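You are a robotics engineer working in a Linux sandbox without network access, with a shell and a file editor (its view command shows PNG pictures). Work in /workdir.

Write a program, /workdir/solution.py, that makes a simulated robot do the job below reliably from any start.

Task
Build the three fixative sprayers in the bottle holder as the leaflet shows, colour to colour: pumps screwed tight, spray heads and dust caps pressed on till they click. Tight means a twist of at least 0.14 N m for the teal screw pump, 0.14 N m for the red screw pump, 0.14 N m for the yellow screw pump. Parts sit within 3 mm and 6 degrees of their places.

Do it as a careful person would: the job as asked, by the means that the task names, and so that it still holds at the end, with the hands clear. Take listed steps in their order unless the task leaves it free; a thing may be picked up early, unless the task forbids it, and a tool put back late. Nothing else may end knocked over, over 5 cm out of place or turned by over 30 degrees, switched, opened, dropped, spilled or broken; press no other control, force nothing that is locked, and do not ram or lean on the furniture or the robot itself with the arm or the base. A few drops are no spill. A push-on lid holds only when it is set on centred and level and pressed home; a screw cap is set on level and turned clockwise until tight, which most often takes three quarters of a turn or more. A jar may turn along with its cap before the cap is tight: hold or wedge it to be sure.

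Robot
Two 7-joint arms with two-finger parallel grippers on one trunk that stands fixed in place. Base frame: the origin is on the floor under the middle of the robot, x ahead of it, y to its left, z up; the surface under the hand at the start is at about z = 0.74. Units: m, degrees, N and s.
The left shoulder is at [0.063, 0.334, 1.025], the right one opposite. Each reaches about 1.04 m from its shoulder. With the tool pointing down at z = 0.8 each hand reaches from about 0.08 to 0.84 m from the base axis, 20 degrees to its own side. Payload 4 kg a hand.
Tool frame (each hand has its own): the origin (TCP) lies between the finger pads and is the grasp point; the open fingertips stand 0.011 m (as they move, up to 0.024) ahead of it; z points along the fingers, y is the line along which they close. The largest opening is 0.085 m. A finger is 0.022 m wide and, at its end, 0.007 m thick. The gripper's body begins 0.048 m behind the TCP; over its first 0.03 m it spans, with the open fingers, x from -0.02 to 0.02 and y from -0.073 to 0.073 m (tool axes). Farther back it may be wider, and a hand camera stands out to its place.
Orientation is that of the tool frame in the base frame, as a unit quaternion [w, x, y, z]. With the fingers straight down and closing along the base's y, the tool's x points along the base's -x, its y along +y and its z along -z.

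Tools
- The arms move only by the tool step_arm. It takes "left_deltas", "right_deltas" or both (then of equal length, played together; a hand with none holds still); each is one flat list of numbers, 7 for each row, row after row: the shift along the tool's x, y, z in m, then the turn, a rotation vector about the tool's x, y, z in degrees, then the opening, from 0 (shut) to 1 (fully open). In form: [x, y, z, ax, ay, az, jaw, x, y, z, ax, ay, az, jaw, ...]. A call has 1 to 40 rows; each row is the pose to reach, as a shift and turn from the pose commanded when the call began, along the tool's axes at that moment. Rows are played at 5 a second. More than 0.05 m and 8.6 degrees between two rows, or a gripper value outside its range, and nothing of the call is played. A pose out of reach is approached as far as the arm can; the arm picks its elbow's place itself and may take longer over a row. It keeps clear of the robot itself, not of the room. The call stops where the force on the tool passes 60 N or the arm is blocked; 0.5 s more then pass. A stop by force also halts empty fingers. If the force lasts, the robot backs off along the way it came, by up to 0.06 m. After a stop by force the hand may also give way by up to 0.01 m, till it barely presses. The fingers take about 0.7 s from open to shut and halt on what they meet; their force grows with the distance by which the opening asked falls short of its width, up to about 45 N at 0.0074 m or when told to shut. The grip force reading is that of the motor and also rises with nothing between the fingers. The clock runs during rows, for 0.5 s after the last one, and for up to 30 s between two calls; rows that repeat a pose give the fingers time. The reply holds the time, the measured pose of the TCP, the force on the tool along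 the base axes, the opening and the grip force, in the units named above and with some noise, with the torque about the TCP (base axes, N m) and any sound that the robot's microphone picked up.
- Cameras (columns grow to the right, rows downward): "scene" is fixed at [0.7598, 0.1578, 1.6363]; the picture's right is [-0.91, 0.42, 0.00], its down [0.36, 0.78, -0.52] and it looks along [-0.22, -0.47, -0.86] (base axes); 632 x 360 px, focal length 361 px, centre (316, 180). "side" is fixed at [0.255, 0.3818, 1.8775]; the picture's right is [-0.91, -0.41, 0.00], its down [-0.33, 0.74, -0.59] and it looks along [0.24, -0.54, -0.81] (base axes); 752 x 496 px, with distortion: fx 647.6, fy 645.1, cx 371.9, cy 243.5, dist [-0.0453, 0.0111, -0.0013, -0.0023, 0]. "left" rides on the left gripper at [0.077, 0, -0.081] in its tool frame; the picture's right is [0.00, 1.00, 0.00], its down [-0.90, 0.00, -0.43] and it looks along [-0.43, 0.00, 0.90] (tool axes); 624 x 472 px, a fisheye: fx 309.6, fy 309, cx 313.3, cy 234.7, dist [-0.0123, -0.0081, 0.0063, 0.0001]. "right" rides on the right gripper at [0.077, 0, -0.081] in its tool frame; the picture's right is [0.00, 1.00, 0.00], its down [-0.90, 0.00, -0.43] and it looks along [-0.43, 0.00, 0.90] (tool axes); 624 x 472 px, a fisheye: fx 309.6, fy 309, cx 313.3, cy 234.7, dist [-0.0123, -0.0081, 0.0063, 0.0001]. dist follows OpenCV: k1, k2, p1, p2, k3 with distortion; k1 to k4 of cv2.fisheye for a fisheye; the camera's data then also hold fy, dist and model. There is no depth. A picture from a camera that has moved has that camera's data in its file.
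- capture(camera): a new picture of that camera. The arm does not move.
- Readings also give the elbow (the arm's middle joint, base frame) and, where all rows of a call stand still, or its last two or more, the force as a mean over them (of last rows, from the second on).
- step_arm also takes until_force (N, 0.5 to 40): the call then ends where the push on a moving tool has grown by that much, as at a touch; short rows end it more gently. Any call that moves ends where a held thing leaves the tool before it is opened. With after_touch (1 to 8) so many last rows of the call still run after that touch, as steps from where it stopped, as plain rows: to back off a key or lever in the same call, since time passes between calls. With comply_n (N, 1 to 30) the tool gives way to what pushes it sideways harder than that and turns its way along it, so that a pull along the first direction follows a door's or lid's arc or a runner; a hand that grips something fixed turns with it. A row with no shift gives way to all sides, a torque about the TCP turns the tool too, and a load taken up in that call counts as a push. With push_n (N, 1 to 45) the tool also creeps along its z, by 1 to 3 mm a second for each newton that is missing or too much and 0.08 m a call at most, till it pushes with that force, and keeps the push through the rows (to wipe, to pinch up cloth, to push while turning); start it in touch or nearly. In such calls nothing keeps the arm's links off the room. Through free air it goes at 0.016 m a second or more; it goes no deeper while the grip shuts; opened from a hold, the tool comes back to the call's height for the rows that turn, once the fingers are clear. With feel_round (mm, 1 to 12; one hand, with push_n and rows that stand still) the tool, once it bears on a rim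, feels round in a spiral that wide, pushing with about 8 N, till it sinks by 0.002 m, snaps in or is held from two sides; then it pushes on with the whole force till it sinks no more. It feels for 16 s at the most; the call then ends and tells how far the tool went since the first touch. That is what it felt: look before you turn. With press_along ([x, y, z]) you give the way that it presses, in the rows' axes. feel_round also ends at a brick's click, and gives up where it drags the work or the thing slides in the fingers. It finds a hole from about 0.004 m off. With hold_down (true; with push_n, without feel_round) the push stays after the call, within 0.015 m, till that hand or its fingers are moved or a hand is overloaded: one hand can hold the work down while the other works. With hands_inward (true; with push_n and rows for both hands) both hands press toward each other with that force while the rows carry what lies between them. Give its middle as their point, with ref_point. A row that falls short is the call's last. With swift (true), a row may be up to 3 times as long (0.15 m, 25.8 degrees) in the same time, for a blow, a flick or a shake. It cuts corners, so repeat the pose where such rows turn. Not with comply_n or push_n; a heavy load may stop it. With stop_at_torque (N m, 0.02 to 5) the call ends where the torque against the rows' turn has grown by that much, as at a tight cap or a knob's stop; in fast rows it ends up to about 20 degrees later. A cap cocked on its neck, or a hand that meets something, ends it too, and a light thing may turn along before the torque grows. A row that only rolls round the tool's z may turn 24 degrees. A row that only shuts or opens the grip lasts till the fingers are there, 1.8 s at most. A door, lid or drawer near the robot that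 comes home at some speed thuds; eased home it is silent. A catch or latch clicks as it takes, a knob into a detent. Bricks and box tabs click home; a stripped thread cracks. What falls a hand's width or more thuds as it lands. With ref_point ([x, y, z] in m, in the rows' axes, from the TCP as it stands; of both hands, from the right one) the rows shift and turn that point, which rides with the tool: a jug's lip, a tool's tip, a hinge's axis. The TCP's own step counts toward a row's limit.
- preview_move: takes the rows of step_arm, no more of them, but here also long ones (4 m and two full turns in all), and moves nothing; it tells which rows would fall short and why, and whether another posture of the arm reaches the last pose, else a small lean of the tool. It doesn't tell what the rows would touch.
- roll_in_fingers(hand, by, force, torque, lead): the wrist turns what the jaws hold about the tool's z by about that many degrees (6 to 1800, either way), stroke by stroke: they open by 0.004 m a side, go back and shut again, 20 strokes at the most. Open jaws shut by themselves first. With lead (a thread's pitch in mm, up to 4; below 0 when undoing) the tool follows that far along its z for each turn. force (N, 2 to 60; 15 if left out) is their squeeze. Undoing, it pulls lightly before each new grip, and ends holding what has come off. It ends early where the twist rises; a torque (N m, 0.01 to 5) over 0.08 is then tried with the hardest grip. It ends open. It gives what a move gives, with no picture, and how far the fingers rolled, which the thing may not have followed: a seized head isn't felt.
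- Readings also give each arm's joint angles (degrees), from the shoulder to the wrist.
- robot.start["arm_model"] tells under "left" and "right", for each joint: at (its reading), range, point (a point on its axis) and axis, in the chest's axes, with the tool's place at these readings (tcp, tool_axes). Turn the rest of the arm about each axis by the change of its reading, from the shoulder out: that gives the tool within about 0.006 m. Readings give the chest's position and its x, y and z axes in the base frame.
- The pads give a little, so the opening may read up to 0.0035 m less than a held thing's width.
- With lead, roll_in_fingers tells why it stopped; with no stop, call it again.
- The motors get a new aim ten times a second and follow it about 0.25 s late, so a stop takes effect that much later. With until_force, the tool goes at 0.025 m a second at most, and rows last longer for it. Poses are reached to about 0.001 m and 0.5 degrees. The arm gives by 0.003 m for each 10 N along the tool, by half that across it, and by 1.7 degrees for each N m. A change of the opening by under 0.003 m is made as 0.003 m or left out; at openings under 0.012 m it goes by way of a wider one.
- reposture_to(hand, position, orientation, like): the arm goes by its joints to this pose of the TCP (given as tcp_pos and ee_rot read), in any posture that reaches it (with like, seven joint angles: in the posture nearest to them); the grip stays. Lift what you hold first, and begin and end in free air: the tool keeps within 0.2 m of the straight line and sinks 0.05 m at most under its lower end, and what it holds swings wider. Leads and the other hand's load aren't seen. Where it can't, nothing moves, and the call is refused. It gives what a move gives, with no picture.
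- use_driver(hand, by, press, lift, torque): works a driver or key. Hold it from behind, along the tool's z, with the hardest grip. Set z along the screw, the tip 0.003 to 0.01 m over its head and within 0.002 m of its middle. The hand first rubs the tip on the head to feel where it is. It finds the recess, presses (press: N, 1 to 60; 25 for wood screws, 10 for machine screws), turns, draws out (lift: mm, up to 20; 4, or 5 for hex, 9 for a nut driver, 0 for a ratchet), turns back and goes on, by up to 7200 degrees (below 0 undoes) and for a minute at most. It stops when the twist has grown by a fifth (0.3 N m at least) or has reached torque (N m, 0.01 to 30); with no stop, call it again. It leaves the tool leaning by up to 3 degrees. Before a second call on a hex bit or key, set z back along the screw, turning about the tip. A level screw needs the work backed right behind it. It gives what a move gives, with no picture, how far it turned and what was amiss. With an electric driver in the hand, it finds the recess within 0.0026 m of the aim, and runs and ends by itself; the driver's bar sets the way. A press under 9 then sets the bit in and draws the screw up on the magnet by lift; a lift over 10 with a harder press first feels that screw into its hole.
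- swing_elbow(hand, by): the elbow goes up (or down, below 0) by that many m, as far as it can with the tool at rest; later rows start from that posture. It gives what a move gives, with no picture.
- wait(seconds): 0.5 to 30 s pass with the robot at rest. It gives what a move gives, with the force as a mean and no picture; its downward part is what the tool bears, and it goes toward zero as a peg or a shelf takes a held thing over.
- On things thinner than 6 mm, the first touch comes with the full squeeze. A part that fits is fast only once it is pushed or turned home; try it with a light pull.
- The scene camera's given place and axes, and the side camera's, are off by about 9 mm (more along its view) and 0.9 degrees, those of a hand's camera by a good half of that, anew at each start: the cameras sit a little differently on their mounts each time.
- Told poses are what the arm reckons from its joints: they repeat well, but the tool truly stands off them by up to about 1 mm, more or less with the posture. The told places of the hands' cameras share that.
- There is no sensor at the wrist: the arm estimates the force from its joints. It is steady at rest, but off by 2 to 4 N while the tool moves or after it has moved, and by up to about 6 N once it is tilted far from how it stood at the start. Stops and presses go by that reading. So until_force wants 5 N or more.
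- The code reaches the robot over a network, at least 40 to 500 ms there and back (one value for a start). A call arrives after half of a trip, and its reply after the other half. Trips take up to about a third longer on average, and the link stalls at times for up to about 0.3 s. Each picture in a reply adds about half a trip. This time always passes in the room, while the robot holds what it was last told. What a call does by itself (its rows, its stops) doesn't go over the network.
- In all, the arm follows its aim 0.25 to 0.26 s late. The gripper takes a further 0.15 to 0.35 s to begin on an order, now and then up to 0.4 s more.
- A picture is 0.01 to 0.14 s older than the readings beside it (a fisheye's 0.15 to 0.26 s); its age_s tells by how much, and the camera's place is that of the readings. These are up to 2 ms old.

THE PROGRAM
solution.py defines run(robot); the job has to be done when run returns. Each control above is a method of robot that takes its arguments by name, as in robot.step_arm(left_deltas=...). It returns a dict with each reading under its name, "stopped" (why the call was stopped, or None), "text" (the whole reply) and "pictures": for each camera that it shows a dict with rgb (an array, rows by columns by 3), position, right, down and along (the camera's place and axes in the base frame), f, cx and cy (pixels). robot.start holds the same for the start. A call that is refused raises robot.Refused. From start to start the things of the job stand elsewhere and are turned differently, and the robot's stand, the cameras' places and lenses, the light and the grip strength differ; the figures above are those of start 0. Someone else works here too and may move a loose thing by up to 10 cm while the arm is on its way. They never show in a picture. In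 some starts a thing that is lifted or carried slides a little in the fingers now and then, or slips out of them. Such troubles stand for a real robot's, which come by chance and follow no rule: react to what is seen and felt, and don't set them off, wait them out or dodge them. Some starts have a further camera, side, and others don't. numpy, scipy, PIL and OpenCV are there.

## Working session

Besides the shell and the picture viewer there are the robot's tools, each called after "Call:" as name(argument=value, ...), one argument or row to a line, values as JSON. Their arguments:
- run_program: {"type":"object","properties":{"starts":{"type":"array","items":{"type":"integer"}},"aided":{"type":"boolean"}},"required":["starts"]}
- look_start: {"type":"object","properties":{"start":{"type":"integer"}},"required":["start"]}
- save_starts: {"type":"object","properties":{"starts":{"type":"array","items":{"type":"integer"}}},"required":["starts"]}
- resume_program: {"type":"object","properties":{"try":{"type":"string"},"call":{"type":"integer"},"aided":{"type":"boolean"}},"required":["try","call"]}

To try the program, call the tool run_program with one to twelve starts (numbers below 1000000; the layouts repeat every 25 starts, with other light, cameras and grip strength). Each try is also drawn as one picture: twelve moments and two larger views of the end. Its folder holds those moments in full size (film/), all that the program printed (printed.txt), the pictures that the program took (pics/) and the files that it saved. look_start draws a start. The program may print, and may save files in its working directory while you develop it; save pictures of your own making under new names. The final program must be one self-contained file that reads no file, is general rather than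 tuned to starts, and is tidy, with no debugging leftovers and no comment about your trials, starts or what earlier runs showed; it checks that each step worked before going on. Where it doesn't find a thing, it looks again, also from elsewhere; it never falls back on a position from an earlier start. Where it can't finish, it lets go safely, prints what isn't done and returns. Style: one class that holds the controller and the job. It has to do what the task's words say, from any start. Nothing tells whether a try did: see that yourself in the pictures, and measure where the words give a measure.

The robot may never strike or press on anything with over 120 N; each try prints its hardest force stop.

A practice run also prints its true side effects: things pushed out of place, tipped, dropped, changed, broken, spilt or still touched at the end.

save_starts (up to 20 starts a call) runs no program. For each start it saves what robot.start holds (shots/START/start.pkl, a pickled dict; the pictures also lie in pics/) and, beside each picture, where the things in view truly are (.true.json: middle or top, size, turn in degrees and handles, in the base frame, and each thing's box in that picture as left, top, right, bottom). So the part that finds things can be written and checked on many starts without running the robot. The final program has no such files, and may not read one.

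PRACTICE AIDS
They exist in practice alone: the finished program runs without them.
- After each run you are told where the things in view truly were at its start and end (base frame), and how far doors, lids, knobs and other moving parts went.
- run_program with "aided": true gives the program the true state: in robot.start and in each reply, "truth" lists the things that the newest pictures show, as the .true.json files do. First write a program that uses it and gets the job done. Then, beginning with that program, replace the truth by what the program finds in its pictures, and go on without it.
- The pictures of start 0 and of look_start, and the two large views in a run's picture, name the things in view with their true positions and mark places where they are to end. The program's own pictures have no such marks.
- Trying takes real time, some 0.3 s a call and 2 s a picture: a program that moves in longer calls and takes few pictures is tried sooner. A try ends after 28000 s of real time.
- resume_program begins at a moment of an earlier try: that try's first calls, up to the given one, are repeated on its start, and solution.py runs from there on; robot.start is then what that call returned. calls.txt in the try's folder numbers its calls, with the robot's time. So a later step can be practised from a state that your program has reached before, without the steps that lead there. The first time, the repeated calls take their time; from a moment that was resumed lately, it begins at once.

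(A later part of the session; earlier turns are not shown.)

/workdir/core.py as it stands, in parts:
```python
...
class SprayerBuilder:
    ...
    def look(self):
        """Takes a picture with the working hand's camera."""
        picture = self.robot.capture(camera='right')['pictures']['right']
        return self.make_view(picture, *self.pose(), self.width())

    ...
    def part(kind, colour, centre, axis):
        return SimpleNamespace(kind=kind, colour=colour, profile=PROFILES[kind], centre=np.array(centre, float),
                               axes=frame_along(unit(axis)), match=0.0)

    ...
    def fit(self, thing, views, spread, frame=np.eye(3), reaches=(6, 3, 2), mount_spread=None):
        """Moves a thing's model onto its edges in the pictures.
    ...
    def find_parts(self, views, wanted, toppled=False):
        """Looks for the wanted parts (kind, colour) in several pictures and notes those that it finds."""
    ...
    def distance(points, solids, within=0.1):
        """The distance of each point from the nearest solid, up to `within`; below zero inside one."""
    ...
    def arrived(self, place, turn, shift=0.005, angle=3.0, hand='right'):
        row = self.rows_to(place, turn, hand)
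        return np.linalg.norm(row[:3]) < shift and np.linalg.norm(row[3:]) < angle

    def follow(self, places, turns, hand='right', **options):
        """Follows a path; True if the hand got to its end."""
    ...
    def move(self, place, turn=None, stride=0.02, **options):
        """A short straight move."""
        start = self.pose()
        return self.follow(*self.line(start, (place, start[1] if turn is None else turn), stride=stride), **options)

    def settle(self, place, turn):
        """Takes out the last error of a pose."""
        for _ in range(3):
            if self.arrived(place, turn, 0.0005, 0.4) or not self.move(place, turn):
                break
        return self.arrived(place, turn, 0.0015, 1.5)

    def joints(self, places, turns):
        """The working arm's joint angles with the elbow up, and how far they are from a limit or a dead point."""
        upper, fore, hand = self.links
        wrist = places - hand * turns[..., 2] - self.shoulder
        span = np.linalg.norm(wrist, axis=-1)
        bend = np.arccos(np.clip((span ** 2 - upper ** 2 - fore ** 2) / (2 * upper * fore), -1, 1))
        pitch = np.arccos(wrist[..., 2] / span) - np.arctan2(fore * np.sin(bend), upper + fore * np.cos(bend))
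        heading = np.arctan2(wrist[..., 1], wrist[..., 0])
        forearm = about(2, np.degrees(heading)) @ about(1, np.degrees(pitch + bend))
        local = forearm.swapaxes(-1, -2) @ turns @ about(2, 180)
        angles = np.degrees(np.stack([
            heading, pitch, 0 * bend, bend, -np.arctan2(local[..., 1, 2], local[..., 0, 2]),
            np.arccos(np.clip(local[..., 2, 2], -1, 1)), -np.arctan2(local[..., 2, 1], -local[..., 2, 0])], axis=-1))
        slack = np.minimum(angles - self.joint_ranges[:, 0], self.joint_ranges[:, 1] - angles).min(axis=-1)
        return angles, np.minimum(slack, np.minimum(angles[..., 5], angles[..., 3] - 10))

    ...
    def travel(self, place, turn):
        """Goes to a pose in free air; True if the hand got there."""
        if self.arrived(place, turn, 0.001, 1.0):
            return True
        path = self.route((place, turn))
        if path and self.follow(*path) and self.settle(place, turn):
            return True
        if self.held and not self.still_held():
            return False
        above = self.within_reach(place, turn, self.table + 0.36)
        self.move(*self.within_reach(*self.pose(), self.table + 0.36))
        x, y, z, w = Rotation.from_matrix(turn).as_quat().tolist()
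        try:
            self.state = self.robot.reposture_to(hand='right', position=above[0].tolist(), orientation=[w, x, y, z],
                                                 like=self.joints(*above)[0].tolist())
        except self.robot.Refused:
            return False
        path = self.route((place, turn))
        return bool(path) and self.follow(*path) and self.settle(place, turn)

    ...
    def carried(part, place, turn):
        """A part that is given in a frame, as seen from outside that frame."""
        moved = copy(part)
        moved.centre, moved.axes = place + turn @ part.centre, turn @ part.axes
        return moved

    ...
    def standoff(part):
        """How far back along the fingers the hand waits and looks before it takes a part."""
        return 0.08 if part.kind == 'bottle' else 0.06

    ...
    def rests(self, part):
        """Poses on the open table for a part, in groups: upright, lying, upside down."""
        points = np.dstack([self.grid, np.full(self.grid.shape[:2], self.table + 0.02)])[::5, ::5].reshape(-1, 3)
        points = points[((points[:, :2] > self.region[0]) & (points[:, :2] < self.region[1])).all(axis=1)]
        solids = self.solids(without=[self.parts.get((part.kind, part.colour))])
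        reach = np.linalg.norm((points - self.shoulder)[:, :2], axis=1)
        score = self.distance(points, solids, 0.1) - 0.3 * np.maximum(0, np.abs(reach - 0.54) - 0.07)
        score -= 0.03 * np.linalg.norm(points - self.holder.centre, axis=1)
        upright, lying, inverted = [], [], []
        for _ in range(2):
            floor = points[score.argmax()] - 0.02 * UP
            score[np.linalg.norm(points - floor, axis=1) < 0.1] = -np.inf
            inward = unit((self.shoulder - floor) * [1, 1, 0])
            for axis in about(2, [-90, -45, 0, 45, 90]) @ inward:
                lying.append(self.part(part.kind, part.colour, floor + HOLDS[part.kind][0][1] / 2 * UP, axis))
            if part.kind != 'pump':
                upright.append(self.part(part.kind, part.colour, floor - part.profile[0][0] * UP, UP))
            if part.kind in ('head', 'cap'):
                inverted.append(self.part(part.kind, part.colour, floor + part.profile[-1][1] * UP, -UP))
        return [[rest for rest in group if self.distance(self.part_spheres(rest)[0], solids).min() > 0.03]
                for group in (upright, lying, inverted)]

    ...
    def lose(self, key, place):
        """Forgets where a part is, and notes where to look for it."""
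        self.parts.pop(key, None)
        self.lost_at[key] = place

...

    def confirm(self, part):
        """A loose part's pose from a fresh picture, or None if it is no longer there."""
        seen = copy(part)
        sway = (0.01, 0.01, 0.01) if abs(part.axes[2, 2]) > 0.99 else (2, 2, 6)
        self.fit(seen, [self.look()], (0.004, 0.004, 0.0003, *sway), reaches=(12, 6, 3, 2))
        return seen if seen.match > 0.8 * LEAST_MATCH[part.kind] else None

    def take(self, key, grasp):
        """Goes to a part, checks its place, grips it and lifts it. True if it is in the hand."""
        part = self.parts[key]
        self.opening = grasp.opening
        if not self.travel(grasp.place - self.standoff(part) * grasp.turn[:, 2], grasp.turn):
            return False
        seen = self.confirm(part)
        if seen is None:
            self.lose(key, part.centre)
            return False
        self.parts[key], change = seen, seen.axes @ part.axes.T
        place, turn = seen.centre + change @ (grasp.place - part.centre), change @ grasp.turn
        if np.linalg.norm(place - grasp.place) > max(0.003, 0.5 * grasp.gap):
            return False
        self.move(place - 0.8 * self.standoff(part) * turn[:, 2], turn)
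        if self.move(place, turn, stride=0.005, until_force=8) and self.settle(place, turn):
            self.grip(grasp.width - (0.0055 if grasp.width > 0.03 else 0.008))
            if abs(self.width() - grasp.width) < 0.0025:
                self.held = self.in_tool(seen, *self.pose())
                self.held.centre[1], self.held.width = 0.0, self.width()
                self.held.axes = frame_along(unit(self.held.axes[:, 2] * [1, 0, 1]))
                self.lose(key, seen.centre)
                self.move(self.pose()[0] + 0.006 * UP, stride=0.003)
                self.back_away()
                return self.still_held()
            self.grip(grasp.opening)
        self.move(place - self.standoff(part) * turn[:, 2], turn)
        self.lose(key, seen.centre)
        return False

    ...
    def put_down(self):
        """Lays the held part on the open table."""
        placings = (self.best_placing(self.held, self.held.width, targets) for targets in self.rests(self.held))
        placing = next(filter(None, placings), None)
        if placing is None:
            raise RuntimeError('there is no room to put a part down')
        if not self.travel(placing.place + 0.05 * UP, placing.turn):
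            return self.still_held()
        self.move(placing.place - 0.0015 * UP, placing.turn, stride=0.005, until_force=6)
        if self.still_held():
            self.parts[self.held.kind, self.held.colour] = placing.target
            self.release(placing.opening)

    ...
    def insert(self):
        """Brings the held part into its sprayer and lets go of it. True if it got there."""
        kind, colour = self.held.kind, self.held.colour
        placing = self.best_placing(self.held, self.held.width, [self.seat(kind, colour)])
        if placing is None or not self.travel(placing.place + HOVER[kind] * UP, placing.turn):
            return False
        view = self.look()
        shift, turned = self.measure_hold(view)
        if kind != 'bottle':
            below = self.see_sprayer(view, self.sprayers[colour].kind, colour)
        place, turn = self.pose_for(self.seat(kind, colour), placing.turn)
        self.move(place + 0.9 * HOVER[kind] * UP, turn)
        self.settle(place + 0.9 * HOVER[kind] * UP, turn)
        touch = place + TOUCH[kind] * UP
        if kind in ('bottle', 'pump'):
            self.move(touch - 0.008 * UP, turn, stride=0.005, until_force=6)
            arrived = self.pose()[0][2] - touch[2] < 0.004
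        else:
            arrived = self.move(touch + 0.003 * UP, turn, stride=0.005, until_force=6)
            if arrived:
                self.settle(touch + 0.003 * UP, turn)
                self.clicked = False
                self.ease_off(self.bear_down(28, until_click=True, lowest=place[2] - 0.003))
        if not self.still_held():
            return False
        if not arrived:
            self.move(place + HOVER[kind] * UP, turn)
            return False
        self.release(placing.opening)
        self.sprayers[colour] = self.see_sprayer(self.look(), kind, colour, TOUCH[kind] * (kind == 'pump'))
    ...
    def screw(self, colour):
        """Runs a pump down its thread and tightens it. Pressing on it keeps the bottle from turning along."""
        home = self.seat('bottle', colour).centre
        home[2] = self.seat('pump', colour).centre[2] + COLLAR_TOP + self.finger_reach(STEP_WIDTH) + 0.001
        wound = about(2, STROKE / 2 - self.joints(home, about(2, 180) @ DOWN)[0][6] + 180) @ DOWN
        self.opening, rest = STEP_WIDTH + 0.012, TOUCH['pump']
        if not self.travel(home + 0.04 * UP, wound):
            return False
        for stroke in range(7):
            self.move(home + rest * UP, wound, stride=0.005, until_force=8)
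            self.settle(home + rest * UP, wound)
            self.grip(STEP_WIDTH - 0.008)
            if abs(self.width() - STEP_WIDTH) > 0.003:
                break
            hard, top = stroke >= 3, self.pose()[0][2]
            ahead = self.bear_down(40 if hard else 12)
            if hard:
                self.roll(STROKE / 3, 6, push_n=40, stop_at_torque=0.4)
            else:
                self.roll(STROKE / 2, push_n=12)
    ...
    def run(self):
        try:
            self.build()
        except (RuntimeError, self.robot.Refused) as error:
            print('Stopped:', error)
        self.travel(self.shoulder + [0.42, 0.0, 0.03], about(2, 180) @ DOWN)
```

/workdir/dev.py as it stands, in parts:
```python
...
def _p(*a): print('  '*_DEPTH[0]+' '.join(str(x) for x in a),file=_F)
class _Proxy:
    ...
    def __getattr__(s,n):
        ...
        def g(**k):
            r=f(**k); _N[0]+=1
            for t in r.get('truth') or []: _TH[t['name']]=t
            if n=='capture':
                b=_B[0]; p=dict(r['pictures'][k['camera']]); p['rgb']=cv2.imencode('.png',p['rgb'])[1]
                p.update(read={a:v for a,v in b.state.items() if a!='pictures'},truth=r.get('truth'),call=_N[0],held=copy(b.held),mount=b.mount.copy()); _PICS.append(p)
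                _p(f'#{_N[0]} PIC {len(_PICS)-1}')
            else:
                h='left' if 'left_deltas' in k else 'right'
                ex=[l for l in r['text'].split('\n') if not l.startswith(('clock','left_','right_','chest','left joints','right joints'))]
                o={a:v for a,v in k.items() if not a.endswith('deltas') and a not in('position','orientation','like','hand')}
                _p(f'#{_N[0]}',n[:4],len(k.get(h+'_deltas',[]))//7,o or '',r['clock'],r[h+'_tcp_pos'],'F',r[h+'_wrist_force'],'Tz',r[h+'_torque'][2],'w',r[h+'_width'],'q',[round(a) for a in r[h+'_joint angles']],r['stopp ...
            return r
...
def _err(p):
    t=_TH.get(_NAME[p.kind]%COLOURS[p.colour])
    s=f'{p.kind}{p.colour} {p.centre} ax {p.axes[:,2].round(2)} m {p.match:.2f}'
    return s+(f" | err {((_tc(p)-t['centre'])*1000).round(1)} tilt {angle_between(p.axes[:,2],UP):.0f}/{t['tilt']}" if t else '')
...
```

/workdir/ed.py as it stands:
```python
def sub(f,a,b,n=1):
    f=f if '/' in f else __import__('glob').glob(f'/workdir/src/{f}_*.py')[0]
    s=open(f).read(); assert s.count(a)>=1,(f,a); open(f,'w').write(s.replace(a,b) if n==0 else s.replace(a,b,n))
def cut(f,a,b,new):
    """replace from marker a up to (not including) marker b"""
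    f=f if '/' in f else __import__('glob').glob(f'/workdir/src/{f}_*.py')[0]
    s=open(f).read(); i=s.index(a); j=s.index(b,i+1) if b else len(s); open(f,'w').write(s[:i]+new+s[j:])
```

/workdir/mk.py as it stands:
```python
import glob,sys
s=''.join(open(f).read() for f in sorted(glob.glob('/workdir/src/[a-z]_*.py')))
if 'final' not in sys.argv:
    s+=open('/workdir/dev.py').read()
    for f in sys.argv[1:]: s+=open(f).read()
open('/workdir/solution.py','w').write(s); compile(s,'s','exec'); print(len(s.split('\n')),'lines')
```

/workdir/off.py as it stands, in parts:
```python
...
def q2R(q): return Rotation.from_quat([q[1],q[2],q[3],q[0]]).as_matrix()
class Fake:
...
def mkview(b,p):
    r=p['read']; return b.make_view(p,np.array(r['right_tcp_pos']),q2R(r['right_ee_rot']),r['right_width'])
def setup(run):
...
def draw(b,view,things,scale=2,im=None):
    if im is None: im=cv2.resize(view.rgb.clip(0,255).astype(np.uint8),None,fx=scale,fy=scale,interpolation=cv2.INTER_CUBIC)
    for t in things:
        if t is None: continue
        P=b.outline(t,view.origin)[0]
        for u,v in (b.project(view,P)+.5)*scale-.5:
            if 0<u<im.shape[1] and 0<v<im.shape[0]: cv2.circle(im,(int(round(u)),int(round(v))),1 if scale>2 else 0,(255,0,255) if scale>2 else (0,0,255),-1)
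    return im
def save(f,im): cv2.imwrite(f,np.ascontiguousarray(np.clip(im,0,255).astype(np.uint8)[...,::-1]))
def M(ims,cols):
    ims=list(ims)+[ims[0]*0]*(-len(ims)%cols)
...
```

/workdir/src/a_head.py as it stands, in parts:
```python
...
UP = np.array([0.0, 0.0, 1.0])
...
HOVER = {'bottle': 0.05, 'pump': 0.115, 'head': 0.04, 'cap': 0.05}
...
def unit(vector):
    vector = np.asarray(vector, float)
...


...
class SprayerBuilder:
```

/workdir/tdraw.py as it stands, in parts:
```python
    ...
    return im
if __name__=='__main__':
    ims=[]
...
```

Call:
run_program(
  starts=[5],
  aided=true,
)

```text
start 5: the program ran to its end; ended at 448 s after 272 calls; force stops 0; side effects: none; picture: runs/019_start5/film.png
truly, at the start (base frame, m): small teal bottle middle [0.478, -0.013, 0.796], turned 173.0 degrees; small red bottle middle [0.722, -0.101, 0.796], turned -159.0 degrees; small yellow bottle middle [0.46, -0.201, 0.796], turned 19.0 degrees; teal screw pump middle [0.695, -0.375, 0.753], turned -68.0 degrees; teal spray head middle [0.631, 0.017, 0.748], turned 174.0 degrees; teal dust cap middle [0.651, -0.645, 0.754], turned -60.0 degrees; red screw pump middle [0.477, -0.306, 0.753], turned 11.0 degrees; red spray head middle [0.663, -0.163, 0.748], turned -63.0 degrees; red dust cap middle [0.711, -0.233, 0.754], turned -129.0 degrees; yellow screw pump middle [0.702, -0.438, 0.753], turned -129.0 degrees; yellow spray head middle [0.587, 0.051, 0.748], turned -117.0 degrees; yellow dust cap middle [0.741, -0.298, 0.754], turned 175.0 degrees; pump stand middle [0.63, -0.558, 0.786], turned 0.0 degrees; red hand rest stick middle [0.634, 0.121, 0.758], turned 0.0 degrees; dust trough middle [0.634, 0.178, 0.763],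 turned 0.0 degrees; grey batten rest middle [0.634, 0.21, 0.749], turned -90.0 degrees
truly, at the end (base frame, m): small teal bottle middle [0.6, -0.205, 0.804], turned 150.0 degrees; small red bottle middle [0.6, -0.29, 0.804], turned -158.0 degrees; small yellow bottle middle [0.599, -0.374, 0.804], turned -21.0 degrees; teal screw pump middle [0.445, 0.042, 0.753], turned -145.0 degrees; teal spray head middle [0.631, 0.017, 0.748], turned 174.0 degrees; teal dust cap middle [0.651, -0.645, 0.754], turned -60.0 degrees; red screw pump middle [0.477, -0.306, 0.753], turned 11.0 degrees; red spray head middle [0.663, -0.163, 0.748], turned -63.0 degrees; red dust cap middle [0.711, -0.233, 0.754], turned -129.0 degrees; yellow screw pump middle [0.702, -0.438, 0.753], turned -129.0 degrees; yellow spray head middle [0.587, 0.051, 0.748], turned -117.0 degrees; yellow dust cap middle [0.741, -0.298, 0.754], turned 175.0 degrees; pump stand middle [0.63, -0.558, 0.786], turned 0.0 degrees; ledge rail middle [0.634, 0.295, 0.766], turned 0.0 degrees; easel base middle [0.609, 0.5, 0.755], turned -90.0 degrees; top rail middle [0.634, 0.238, 0.759], turned 0.0 degrees
Stopped: pump 0
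calls 272 pics 37 clock 447.7 real 387 done 3
```

```bash
cd /workdir; grep -n -v '^ *#' runs/019_start5/dev.txt | cut -c1-230 | head -120
```

```text
2:>explore
54:  >find_parts [13] [12]
55:  <find_parts None 
56:<explore None mount [-0.0043  0.0006  0.0061 -0.0036  0.007  -0.0041] holder [ 0.5997 -0.291   0.7687] (0, 1, 2)
57:head0 [0.6312 0.0153 0.7462] ax [ 0. -0.  1.] m 1.00 | err [ 0.2 -1.7 -1.8] tilt 0/0
58:cap2 [ 0.7407 -0.2993  0.7525] ax [-0. -0.  1.] m 0.99 | err [-0.3 -1.3 -1.5] tilt 0/0
59:cap1 [ 0.7114 -0.2339  0.7523] ax [-0. -0.  1.] m 0.99 | err [ 0.4 -0.9 -1.7] tilt 0/0
60:head2 [0.5877 0.0496 0.7464] ax [-0. -0.  1.] m 0.97 | err [ 0.7 -1.4 -1.6] tilt 0/0
61:pump1 [ 0.467  -0.2775  0.7529] ax [-0.32  0.95  0.02] m 0.94 | err [-0.2 -0.7 -0.7] tilt 89/88
62:pump2 [ 0.7283 -0.4555  0.7527] ax [ 0.86 -0.52  0.03] m 0.94 | err [-0.  -1.6 -1.2] tilt 88/88
63:head1 [ 0.6633 -0.1641  0.747 ] ax [-0. -0.  1.] m 0.93 | err [ 0.3 -1.1 -1. ] tilt 0/0
64:pump0 [ 0.7217 -0.36    0.7532] ax [0.87 0.5  0.01] m 0.93 | err [ 0.1 -0.4 -0.2] tilt 89/88
65:cap0 [ 0.651  -0.6459  0.7518] ax [-0.  0.  1.] m 0.92 | err [ 0.  -0.9 -2.2] tilt 0/0
66:bottle0 [ 0.4786 -0.0143  0.7943] ax [ 0. -0.  1.] m 0.83 | err [ 0.6 -1.3 -1.2] tilt 0/0
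67:bottle2 [ 0.4602 -0.2025  0.7942] ax [0. 0. 1.] m 0.76 | err [ 0.2 -1.5 -1.3] tilt 0/0
68:bottle1 [ 0.7222 -0.103   0.7939] ax [-0. -0.  1.] m 0.68 | err [ 0.2 -2.  -1.6] tilt 0/0
69:>fit_part ('bottle', 0)
70:  >plan bottle0 [ 0.4786 -0.0143  0.7943] ax [ 0. -0.  1.] m 0.83 | err [ 0.6 -1.3 -1.2] tilt 0/0
71:  <plan pose [ 0.4786 -0.0143  0.8235] z [-0.  0. -1.] x [ 0.79  0.61 -0.  ] w 0.039 open 0.057 gap 0.040 True 
72:  >take
75:    >confirm bottle0 [ 0.4786 -0.0143  0.7943] ax [ 0. -0.  1.] m 0.83 | err [ 0.6 -1.3 -1.2] tilt 0/0
77:    <confirm bottle0 [ 0.4793 -0.0142  0.7943] ax [ 0. -0.  1.] m 0.82 | err [ 1.3 -1.2 -1.2] tilt 0/0 
83:  <take True 
84:  >insert
90:    >measure_hold .
91:    <measure_hold (np.float64(0.0007266701716890543), np.float64(0.7322191812497508)) [0.0002 0.0006 0.0295] [ 0.006  0.011 -1.   ] bottle0 [ 0.5999 -0.2068  0.852 ] ax [ 0.   -0.01  1.  ] m 0.48 | err [-0.1 -0.8 -1.5] tilt 1/0
97:    >see_sprayer . bottle 0 0.0
98:    <see_sprayer bottle0 [ 0.6008 -0.2056  0.8022] ax [0. 0. 1.] m 0.77 | err [ 0.8 -0.6 -1.3] tilt 0/0 socket off [0.8 0.3 0. ] b[ 600 -205  804]t0
99:  <insert True 
100:<fit_part True 
101:>fit_part ('bottle', 1)
102:  >plan bottle1 [ 0.7222 -0.103   0.7939] ax [-0. -0.  1.] m 0.68 | err [ 0.2 -2.  -1.6] tilt 0/0
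103:  <plan pose [ 0.7195 -0.1041  0.8226] z [ 0.24  0.1  -0.97] x [0.89 0.37 0.26] w 0.039 open 0.057 gap 0.040 True 
104:  >take
109:    >confirm bottle1 [ 0.7222 -0.103   0.7939] ax [-0. -0.  1.] m 0.68 | err [ 0.2 -2.  -1.6] tilt 0/0
111:    <confirm bottle1 [ 0.722  -0.1032  0.794 ] ax [-0. -0.  1.] m 0.75 | err [-0.  -2.2 -1.5] tilt 0/0 
119:  <take True 
120:  >insert
126:    >measure_hold .
127:    <measure_hold (np.float64(0.00111943680817513), np.float64(0.2826190611028956)) [-0.0042  0.0008  0.0294] [ 0.259  0.005 -0.966] bottle1 [ 0.6009 -0.2919  0.8513] ax [ 0.01 -0.    1.  ] m 0.58 | err [ 0.9 -0.9 -1.2] tilt 1
133:    >see_sprayer . bottle 1 0.0
134:    <see_sprayer bottle1 [ 0.5999 -0.2919  0.8022] ax [-0. -0.  1.] m 0.77 | err [-0.1 -1.9 -1.3] tilt 0/0 socket off [ 0.2 -1.   0. ] b[ 600 -290  804]t0
135:  <insert True 
136:<fit_part True 
137:>fit_part ('bottle', 2)
138:  >plan bottle2 [ 0.4602 -0.2025  0.7942] ax [0. 0. 1.] m 0.76 | err [ 0.2 -1.5 -1.3] tilt 0/0
139:  <plan pose [ 0.4602 -0.2025  0.8234] z [-0. -0. -1.] x [ 0.97  0.26 -0.  ] w 0.039 open 0.057 gap 0.040 True 
140:  >take
143:    >confirm bottle2 [ 0.4602 -0.2025  0.7942] ax [0. 0. 1.] m 0.76 | err [ 0.2 -1.5 -1.3] tilt 0/0
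145:    <confirm bottle2 [ 0.4606 -0.2025  0.7943] ax [0. 0. 1.] m 0.81 | err [ 0.6 -1.5 -1.2] tilt 0/0 
152:  <take True 
153:  >insert
159:    >measure_hold .
160:    <measure_hold (np.float64(0.00014073329178510672), np.float64(0.3015587735179242)) [0.0004 0.0001 0.0294] [ 0.004  0.001 -1.   ] bottle2 [ 0.5987 -0.376   0.8521] ax [ 0.01 -0.01  1.  ] m 0.55 | err [ 0.7 -1.  -1.4] tilt 1
169:    >see_sprayer . bottle 2 0.0
170:    <see_sprayer bottle2 [ 0.5992 -0.3756  0.8023] ax [-0. -0.  1.] m 0.85 | err [ 0.2 -1.6 -1.2] tilt 0/0 socket off [-0.3  0.3  0.1] b[ 599 -374  804]t0
171:  <insert True 
172:<fit_part True 
173:>fit_part ('pump', 0)
174:  >plan pump0 [ 0.7217 -0.36    0.7532] ax [0.87 0.5  0.01] m 0.93 | err [ 0.1 -0.4 -0.2] tilt 89/88
175:  <plan pose [ 0.7215 -0.3601  0.771 ] z [ 0.01  0.   -1.  ] x [0.87 0.5  0.01] w 0.029 open 0.047 gap 0.024 False 
176:  >take
179:    >confirm pump0 [ 0.7217 -0.36    0.7532] ax [0.87 0.5  0.01] m 0.93 | err [ 0.1 -0.4 -0.2] tilt 89/88
181:    <confirm pump0 [ 0.7222 -0.3598  0.7531] ax [0.86 0.51 0.03] m 0.87 | err [ 0.7 -0.3 -0.8] tilt 88/88 
187:  <take True 
188:  >put_down
194:  <put_down None 
195:<fit_part False 
196:>fit_part ('pump', 0)
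197:  >plan pump0 [ 0.48   -0.09    0.7532] ax [-0.5   0.87  0.  ] m 0.00 | err [-1.7  2.3  0.2] tilt 90/88
198:  <plan pose [ 0.477  -0.0847  0.7699] z [ 0.17 -0.3  -0.94] x [ 0.47 -0.82  0.34] w 0.029 open 0.047 gap 0.027 True 
199:  >take
205:    >confirm pump0 [ 0.48   -0.09    0.7532] ax [-0.5   0.87  0.  ] m 0.00 | err [-1.7  2.3  0.2] tilt 90/88
207:    <confirm pump0 [ 0.4818 -0.0926  0.7532] ax [-0.49  0.87  0.02] m 0.87 | err [-0.2 -0.4 -0.4] tilt 89/88 
216:  <take True 
217:  >insert
223:    >measure_hold .
224:    <measure_hold (np.float64(0.0025346574204222695), np.float64(2.3967874536473213)) [-0.002   0.0001  0.0191] [-0.926  0.028 -0.376] pump0 [ 0.6026 -0.2071  0.9692] ax [-0.    0.04  1.  ] m 0.35 | err [ 1.7 -4.4  1.5] tilt 2
225:    >see_sprayer . bottle 0
226:    <see_sprayer bottle0 [ 0.6015 -0.2063  0.8023] ax [-0.  0.  1.] m 0.97 | err [ 1.5 -1.3 -1.2] tilt 0/0 socket off [ 1.5 -0.3  0.1] b[ 600 -205  804]t0
233:  <insert False 
234:  >put_down
242:  <put_down None 
243:<fit_part False 
244:>fit_part ('pump', 0)
245:  >plan pump0 [0.465  0.015  0.7532] ax [ 0.65 -0.76  0.  ] m 0.00 | err [6.1 2.4 0.2] tilt 90/88
246:  <plan pose [0.4689 0.0104 0.7699] z [-0.22  0.26 -0.94] x [-0.61  0.72  0.34] w 0.029 open 0.047 gap 0.027 True 
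247:  >take
250:    >confirm pump0 [0.465  0.015  0.7532] ax [ 0.65 -0.76  0.  ] m 0.00 | err [6.1 2.4 0.2] tilt 90/88
252:    <confirm pump0 [0.4599 0.0097 0.7531] ax [ 0.63 -0.78  0.03] m 0.89 | err [ 1.6 -2.3 -0.8] tilt 88/88 
261:  <take True 
262:  >insert
268:    >measure_hold .
269:    <measure_hold (np.float64(0.0034722838267577908), np.float64(3.257357586379681)) [0.001  0.0003 0.0209] [-0.922  0.026 -0.387] pump0 [ 0.603  -0.2074  0.9658] ax [-0.01  0.06  1.  ] m 0.33 | err [ 2.5 -4.2  1.1] tilt 3/0
270:    >see_sprayer . bottle 0
271:    <see_sprayer bottle0 [ 0.6015 -0.2058  0.8023] ax [-0.  0.  1.] m 0.94 | err [ 1.5 -0.8 -1.2] tilt 0/0 socket off [1.6 0.2 0.1] b[ 600 -205  804]t0
278:  <insert False 
279:  >put_down
287:  <put_down None 
288:<fit_part False 
289:>fit_part ('pump', 0)
290:  >plan pump0 [0.465  0.015  0.7532] ax [ 0.65 -0.76  0.  ] m 0.00 | err [-0.9 -2.6  0.2] tilt 90/88
291:  <plan pose [0.4689 0.0104 0.7699] z [-0.22  0.26 -0.94] x [-0.61  0.72  0.34] w 0.029 open 0.047 gap 0.027 True 
292:  >take
295:    >confirm pump0 [0.465  0.015  0.7532] ax [ 0.65 -0.76  0.  ] m 0.00 | err [-0.9 -2.6  0.2] tilt 90/88
297:    <confirm pump0 [0.4661 0.0149 0.7531] ax [ 0.62 -0.78  0.04] m 0.92 | err [ 1.  -2.1 -1. ] tilt 88/88 
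303:  <take True 
304:  >insert
306:  <insert False 
307:<fit_part False 
308:>fit_part ('pump', 0)
309:  >search ('pump', 0)
330:    >find_parts [5] [1]
331:    <find_parts None ['pump0 [0.4709 0.0229 0.7529] ax [-0.67 -0.74  0.01] m 0.89 | err [ 0.4 -2.2 -0.3] tilt 89/88']
332:  <search True 
333:  >plan pump0 [0.4709 0.0229 0.7529] ax [-0.67 -0.74  0.01] m 0.89 | err [ 0.4 -2.2 -0.3] tilt 89/88
334:  <plan pose [0.4679 0.0176 0.7701] z [ 0.17  0.3  -0.94] x [0.65 0.68 0.33] w 0.029 open 0.047 gap 0.025 True 
335:  >take
340:    >confirm pump0 [0.4709 0.0229 0.7529] ax [-0.67 -0.74  0.01] m 0.89 | err [ 0.4 -2.2 -0.3] tilt 89/88
342:    <confirm pump0 [0.4706 0.0226 0.7529] ax [-0.66 -0.75  0.03] m 0.95 | err [-0.2 -2.2 -0.9] tilt 89/88 
```

```bash
cd /workdir; sed -n '217,241p;299,308p' runs/019_start5/dev.txt | cut -c1-260; sed -n '343,$p' runs/019_start5/dev.txt | grep -v '^ *#' | cut -c1-230
cat > pv.py <<'E'
"""pv.py run idx... : montage of pictures with held outline"""
from off import *
def load(run):
    P=pickle.load(open(f'runs/{run}/pics.pkl','rb'))
    for p in P: p['rgb']=cv2.imdecode(p['rgb'],1)
    b=SprayerBuilder(Fake(int(run.split('start')[-1]))); mkview(b,P[0]); b.mount=P[-1]['mount']
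    return b,P
def pose(p): r=p['read']; return np.array(r['right_tcp_pos']),q2R(r['right_ee_rot'])
if __name__=='__main__':
    b,P=load(sys.argv[1]); ims=[]
    for i in sys.argv[2:]:
        p=P[int(i)]; v=mkview(b,p); im=draw(b,v,[b.carried(p['held'],*pose(p))] if p['held'] else [],1); cv2.putText(im,i,(5,20),0,.7,(255,255,255)); ims.append(im)
    save('m1.png',M(ims,min(3,len(ims))))
E
grep -n PIC runs/019_start5/dev.txt | tail -16 | tr '\n' ' '
```

```text
  >insert
    #142 step 28  226.9 [0.5672, -0.1723, 0.9664] F [-0.9, -0.1, 0.2] Tz -0.03 w 0.0289 q [74, 44, 43, 100, 42, 50, 25]  
    #143 step 8  229.0 [0.5896, -0.1939, 0.974] F [-0.9, 0.7, -0.3] Tz -0.29 w 0.0289 q [72, 48, 40, 102, 57, 51, 49]  
    #144 step 2  230.0 [0.5894, -0.1941, 0.9728] F [-1.6, 0.2, 0.2] Tz -0.2 w 0.0289 q [72, 48, 40, 102, 57, 51, 49]  
    #145 step 2  231.0 [0.5894, -0.194, 0.9739] F [-1.0, 1.1, 0.9] Tz -0.34 w 0.0289 q [72, 48, 40, 102, 57, 51, 49]  
    #146 PIC 24
    >measure_hold .
    <measure_hold (np.float64(0.0025346574204222695), np.float64(2.3967874536473213)) [-0.002   0.0001  0.0191] [-0.926  0.028 -0.376] pump0 [ 0.6026 -0.2071  0.9692] ax [-0.    0.04  1.  ] m 0.35 | err [ 1.7 -4.4  1.5] tilt 2/1
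    >see_sprayer . bottle 0
    <see_sprayer bottle0 [ 0.6015 -0.2063  0.8023] ax [-0.  0.  1.] m 0.97 | err [ 1.5 -1.3 -1.2] tilt 0/0 socket off [ 1.5 -0.3  0.1] b[ 600 -205  804]t0
    #147 step 2  232.1 [0.5871, -0.1936, 0.9615] F [-0.9, 1.0, 0.5] Tz -0.06 w 0.0289 q [72, 48, 40, 104, 57, 48, 47]  
    #148 step 2  233.0 [0.5882, -0.1931, 0.961] F [-1.0, -0.2, 0.3] Tz 0.03 w 0.0289 q [71, 48, 40, 103, 57, 49, 47]  
    #149 step 2  234.0 [0.5868, -0.1923, 0.962] F [-1.3, 0.4, -0.7] Tz -0.1 w 0.0289 q [72, 48, 40, 103, 57, 50, 48]  
    #150 step 2  235.0 [0.5879, -0.1925, 0.9612] F [-1.5, 0.6, 0.9] Tz -0.2 w 0.0289 q [71, 48, 40, 103, 57, 49, 48]  
    #151 step 23 {'until_force': 6} 239.7 [0.5883, -0.1929, 0.874] F [-0.8, 0.9, 1.2] Tz -0.16 w 0.0289 q [71, 59, 39, 103, 57, 43, 37] stopped in row 21 (right hand): the force on the tool changed by as much as was asked; the commanded pose now lies on the ro
    #152 step 6  241.4 [0.5865, -0.1922, 0.973] F [-0.8, 0.4, 0.0] Tz -0.33 w 0.0289 q [72, 47, 40, 103, 57, 50, 48]  
  <insert False 
  >put_down
    #153 step 25  247.1 [0.4687, 0.0112, 0.8209] F [-2.7, -0.7, -1.5] Tz -0.25 w 0.0289 q [25, 47, -5, 84, -22, 56, 114]  
    #154 step 2  248.0 [0.4676, 0.0108, 0.8224] F [-1.6, 1.3, -0.9] Tz -0.13 w 0.0289 q [25, 47, -4, 84, -22, 56, 114]  
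    #155 step 2  249.0 [0.4694, 0.0111, 0.8217] F [-1.9, 1.1, -2.1] Tz -0.15 w 0.0289 q [24, 47, -5, 84, -22, 56, 114]  
    #156 step 2  249.9 [0.4683, 0.0111, 0.8209] F [-1.0, 0.2, -0.9] Tz -0.17 w 0.0289 q [25, 47, -5, 83, -22, 57, 114]  
    #157 step 12 {'until_force': 6} 252.9 [0.4683, 0.0109, 0.7706] F [-2.1, -0.5, -0.5] Tz 0.08 w 0.0289 q [25, 52, -5, 85, -23, 51, 117]  
    #158 step 4  254.9 [0.4683, 0.0108, 0.7707] F [-1.1, 0.3, -0.9] Tz 0.14 w 0.0473 q [25, 52, -5, 85, -23, 50, 117]  
    #159 step 7  256.8 [0.4824, -0.0072, 0.826] F [-2.1, 0.5, -0.8] Tz -0.26 w 0.0473 q [23, 47, -4, 83, -21, 58, 116]  
    #193 step 11 {'until_force': 8} 307.3 [0.4696, 0.0103, 0.7698] F [-1.8, 0.4, -2.0] Tz -0.02 w 0.0464 q [28, 50, -3, 86, -21, 48, 114]  
    #194 step 4  309.3 [0.4692, 0.0101, 0.7696] F [-1.0, -0.3, -1.1] Tz -0.04 w 0.0284 q [28, 50, -3, 86, -21, 48, 114]  
    #195 step 4  310.7 [0.4691, 0.0102, 0.776] F [-0.5, 1.0, -0.3] Tz -0.01 w 0.0284 q [28, 50, -3, 86, -21, 49, 113]  
    #196 step 8  312.9 [0.4688, 0.0105, 0.8558] F [-0.8, 1.3, -1.3] Tz -0.21 w 0.0284 q [29, 43, -1, 83, -20, 59, 110]  
  <take True 
  >insert
    #197 step 23  317.2 [0.568, -0.1575, 0.9681] F [-1.9, -0.3, 1.3] Tz 0.0 w 0.0189 q [68, 40, 33, 97, 44, 53, 64] stopped in row 18 (right hand): the held thing left the tool; the commanded pose is now the measured one ['stopped in row 18 (right hand): the h
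  <insert False 
<fit_part False 
>fit_part ('pump', 0)
  <take True 
  >insert
    >measure_hold .
    <measure_hold (np.float64(0.0029081695229657015), np.float64(3.725086705037759)) [-0.0008  0.0002  0.021 ] [-0.922  0.045 -0.385] pump0 [ 0.603  -0.2078  0.9676] ax [-0.    0.07  1.  ] m 0.31 | err [ 2.1 -3.9  0.9] tilt 4/1
    >see_sprayer . bottle 0
    <see_sprayer bottle0 [ 0.6015 -0.2061  0.8023] ax [-0.  0.  1.] m 0.96 | err [ 1.5 -1.1 -1.2] tilt 0/0 socket off [ 1.5 -0.1  0.1] b[ 600 -205  804]t0
  <insert False 
  >put_down
  <put_down None 
<fit_part False 
>fit_part ('pump', 0)
  >plan pump0 [0.465  0.015  0.7532] ax [ 0.65 -0.76  0.  ] m 0.00 | err [-1.9 -1.6  0.2] tilt 90/88
  <plan pose [0.4689 0.0104 0.7699] z [-0.22  0.26 -0.94] x [-0.61  0.72  0.34] w 0.029 open 0.047 gap 0.027 True 
  >take
    >confirm pump0 [0.465  0.015  0.7532] ax [ 0.65 -0.76  0.  ] m 0.00 | err [-1.9 -1.6  0.2] tilt 90/88
    <confirm pump0 [0.4663 0.014  0.7532] ax [ 0.61 -0.79  0.03] m 0.90 | err [ 0.6 -1.6 -0.9] tilt 88/88 
  <take True 
  >insert
    >measure_hold .
    <measure_hold (np.float64(0.0028927577672437166), np.float64(3.898973598658285)) [-0.0003  0.0001  0.0211] [-0.921  0.048 -0.386] pump0 [ 0.6029 -0.2073  0.9667] ax [-0.    0.07  1.  ] m 0.33 | err [ 2.9 -4.3  1. ] tilt 4/1
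    >see_sprayer . bottle 0
    <see_sprayer bottle0 [ 0.6017 -0.2063  0.8023] ax [-0.  0.  1.] m 0.95 | err [ 1.7 -1.3 -1.2] tilt 0/0 socket off [ 1.8 -0.3  0.1] b[ 600 -205  804]t0
  <insert False 
  >put_down
  <put_down None 
<fit_part False 
168:    #114 PIC 21 180:      #117 PIC 22 206:      #133 PIC 23 222:    #146 PIC 24 251:      #162 PIC 25 267:    #175 PIC 26 296:      #191 PIC 27 315:    #203 PIC 28 320:    #208 PIC 29 325:    #213 PIC 30 327:    #215 PIC 31 329:    #217 PIC 32 341:      #222 PIC 33 355:    #233 PIC 34 380:      #245 PIC 35 393:    #255 PIC 36 
```

```bash
cd /workdir; python3 pv.py 019_start5 23 24 26 21 14 15
```

```text
(no output)
```

View /workdir/m1.png

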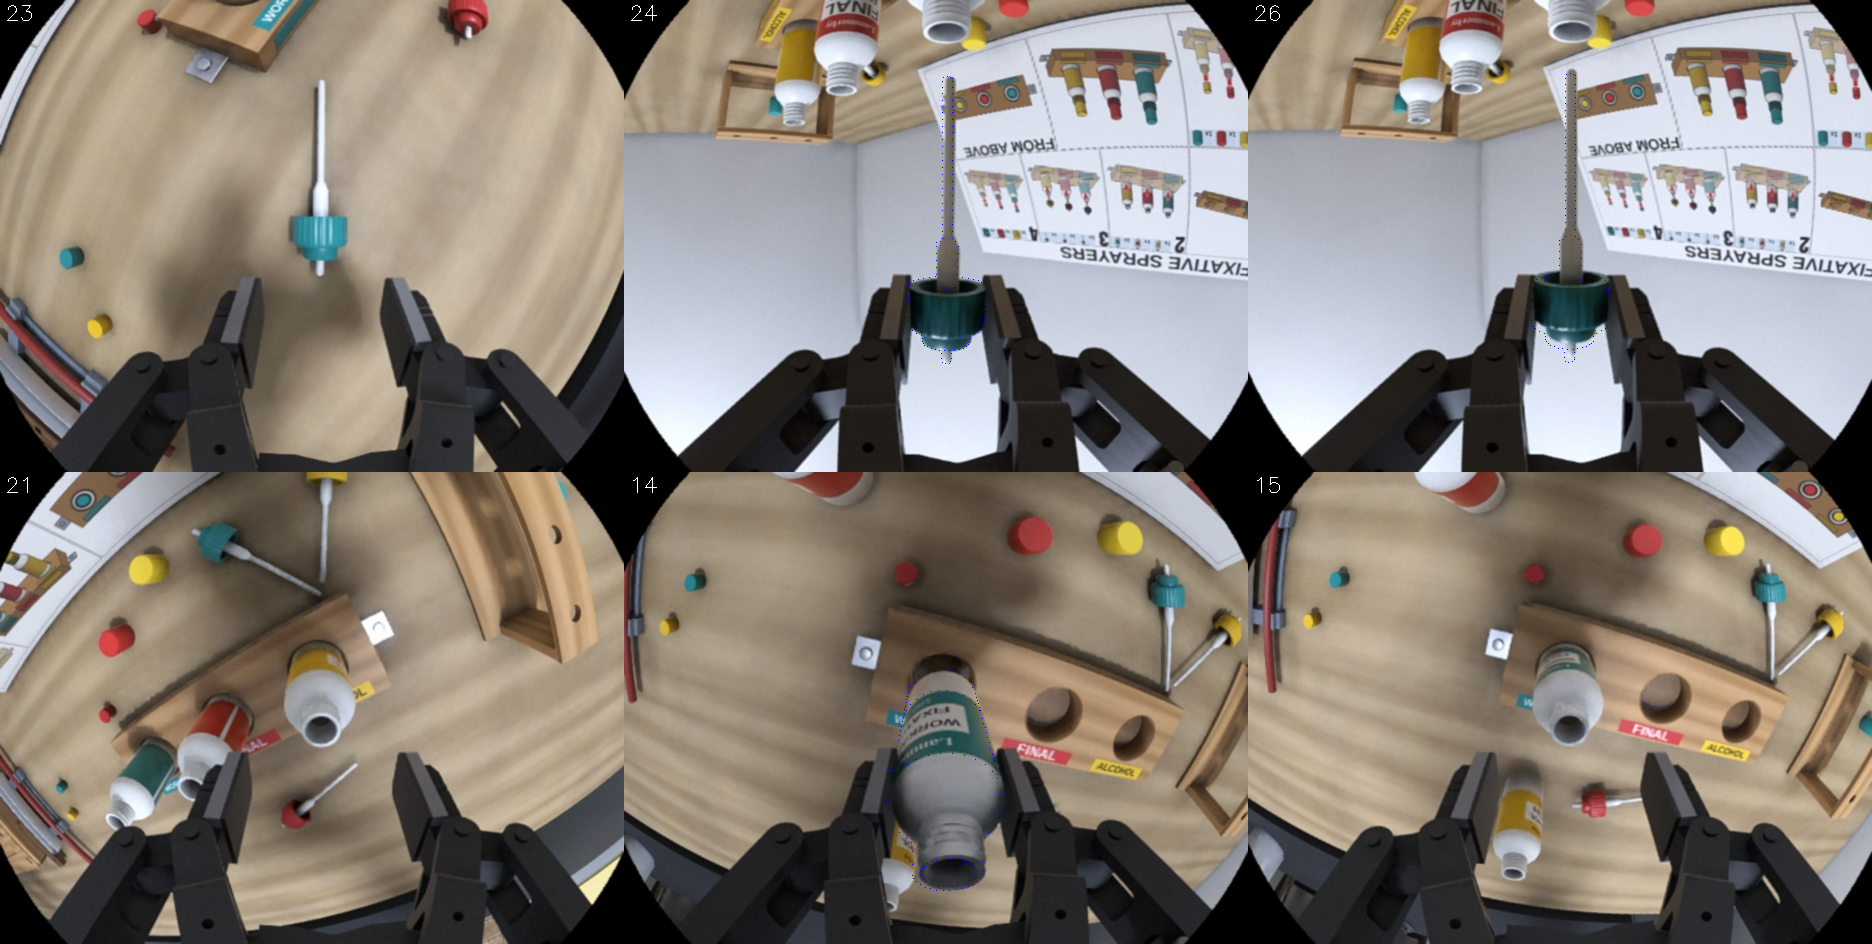

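```bash
cd /workdir; python3 - <<'E'
from ed import *
cut('e',"    def settle(","    def joints(",'''    def ease_to(self, place, turn, force=8):
        """A slow move that ends at a touch; a halt shortly before the end takes out the arm's error."""
        way = place - self.pose()[0]
        stops = [place - 0.007 * unit(way)] * bool(np.linalg.norm(way) > 0.014) + [place]
        return all(self.move(stop, turn, stride=0.005, until_force=force) for stop in stops)

''')
sub('e',"if self.arrived(place, turn, 0.001, 1.0):","if self.arrived(place, turn, 0.002, 1.0):")
sub('e',"if path and self.follow(*path) and self.settle(place, turn):","if path and self.follow(*path) and self.arrived(place, turn):")
sub('e',"self.follow(*path) and self.settle(place, turn)","self.follow(*path) and self.arrived(place, turn)")
sub('g',"""        self.move(place - 0.8 * self.standoff(part) * turn[:, 2], turn)
        if self.move(place, turn, stride=0.005, until_force=8) and self.settle(place, turn):""","""        if self.ease_to(place, turn):""")
sub('g',"""        self.move(place + 0.9 * HOVER[kind] * UP, turn)
        self.settle(place + 0.9 * HOVER[kind] * UP, turn)
""","""        self.move(place + (HOVER[kind] - 0.012) * UP, turn)
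""")
sub('g',"""            arrived = self.move(touch + 0.003 * UP, turn, stride=0.005, until_force=6)
            if arrived:
                self.settle(touch + 0.003 * UP, turn)
""","""            arrived = self.ease_to(touch + 0.003 * UP, turn, 6)
            if arrived:
""")
sub('g',"""            self.move(home + rest * UP, wound, stride=0.005, until_force=8)
            self.settle(home + rest * UP, wound)
""","""            self.ease_to(home + rest * UP, wound)
""")
sub('g',"""        seen = self.confirm(part)
        if seen is None:
            self.lose(key, part.centre)
            return False
""","""        view = self.look()
        seen = self.confirm(part, view)
        if seen is None:
            self.lose(key, part.centre)
            self.find_parts([view], [key])
            return False
""")
sub('g',"def confirm(self, part):","def confirm(self, part, view):")
sub('g',"self.fit(seen, [self.look()], (0.004","self.fit(seen, [view], (0.004")
sub('g',"self.move(placing.place - 0.0015 * UP,","self.move(placing.place - 0.003 * UP,")
sub('f',"score = self.distance(points, solids, 0.1) -","score = self.distance(points, solids, 0.085) -")
sub('f',"score -= 0.03 * np.linalg","score -= 0.05 * np.linalg")
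s=open('dev.py').read()
s=s.replace("ex or '')","[e[:110] for e in ex if not e.startswith('stopped')] or '')").replace("r['stopped'] or ''","(r['stopped'] or '')[:75]")
open('dev.py','w').write(s)
open('x_nohold.py','w').write('''
_mh=SprayerBuilder.measure_hold
def _m(self,view):
    h=self.held; _p('EXPECT',h.centre,h.axes[:,2].round(3),_err(self.carried(h,*self.pose()))); r=_mh(self,view); self.held=h; return r
SprayerBuilder.measure_hold=_m
''')
E
python3 mk.py x_nohold.py
```

```text
1285 lines
```

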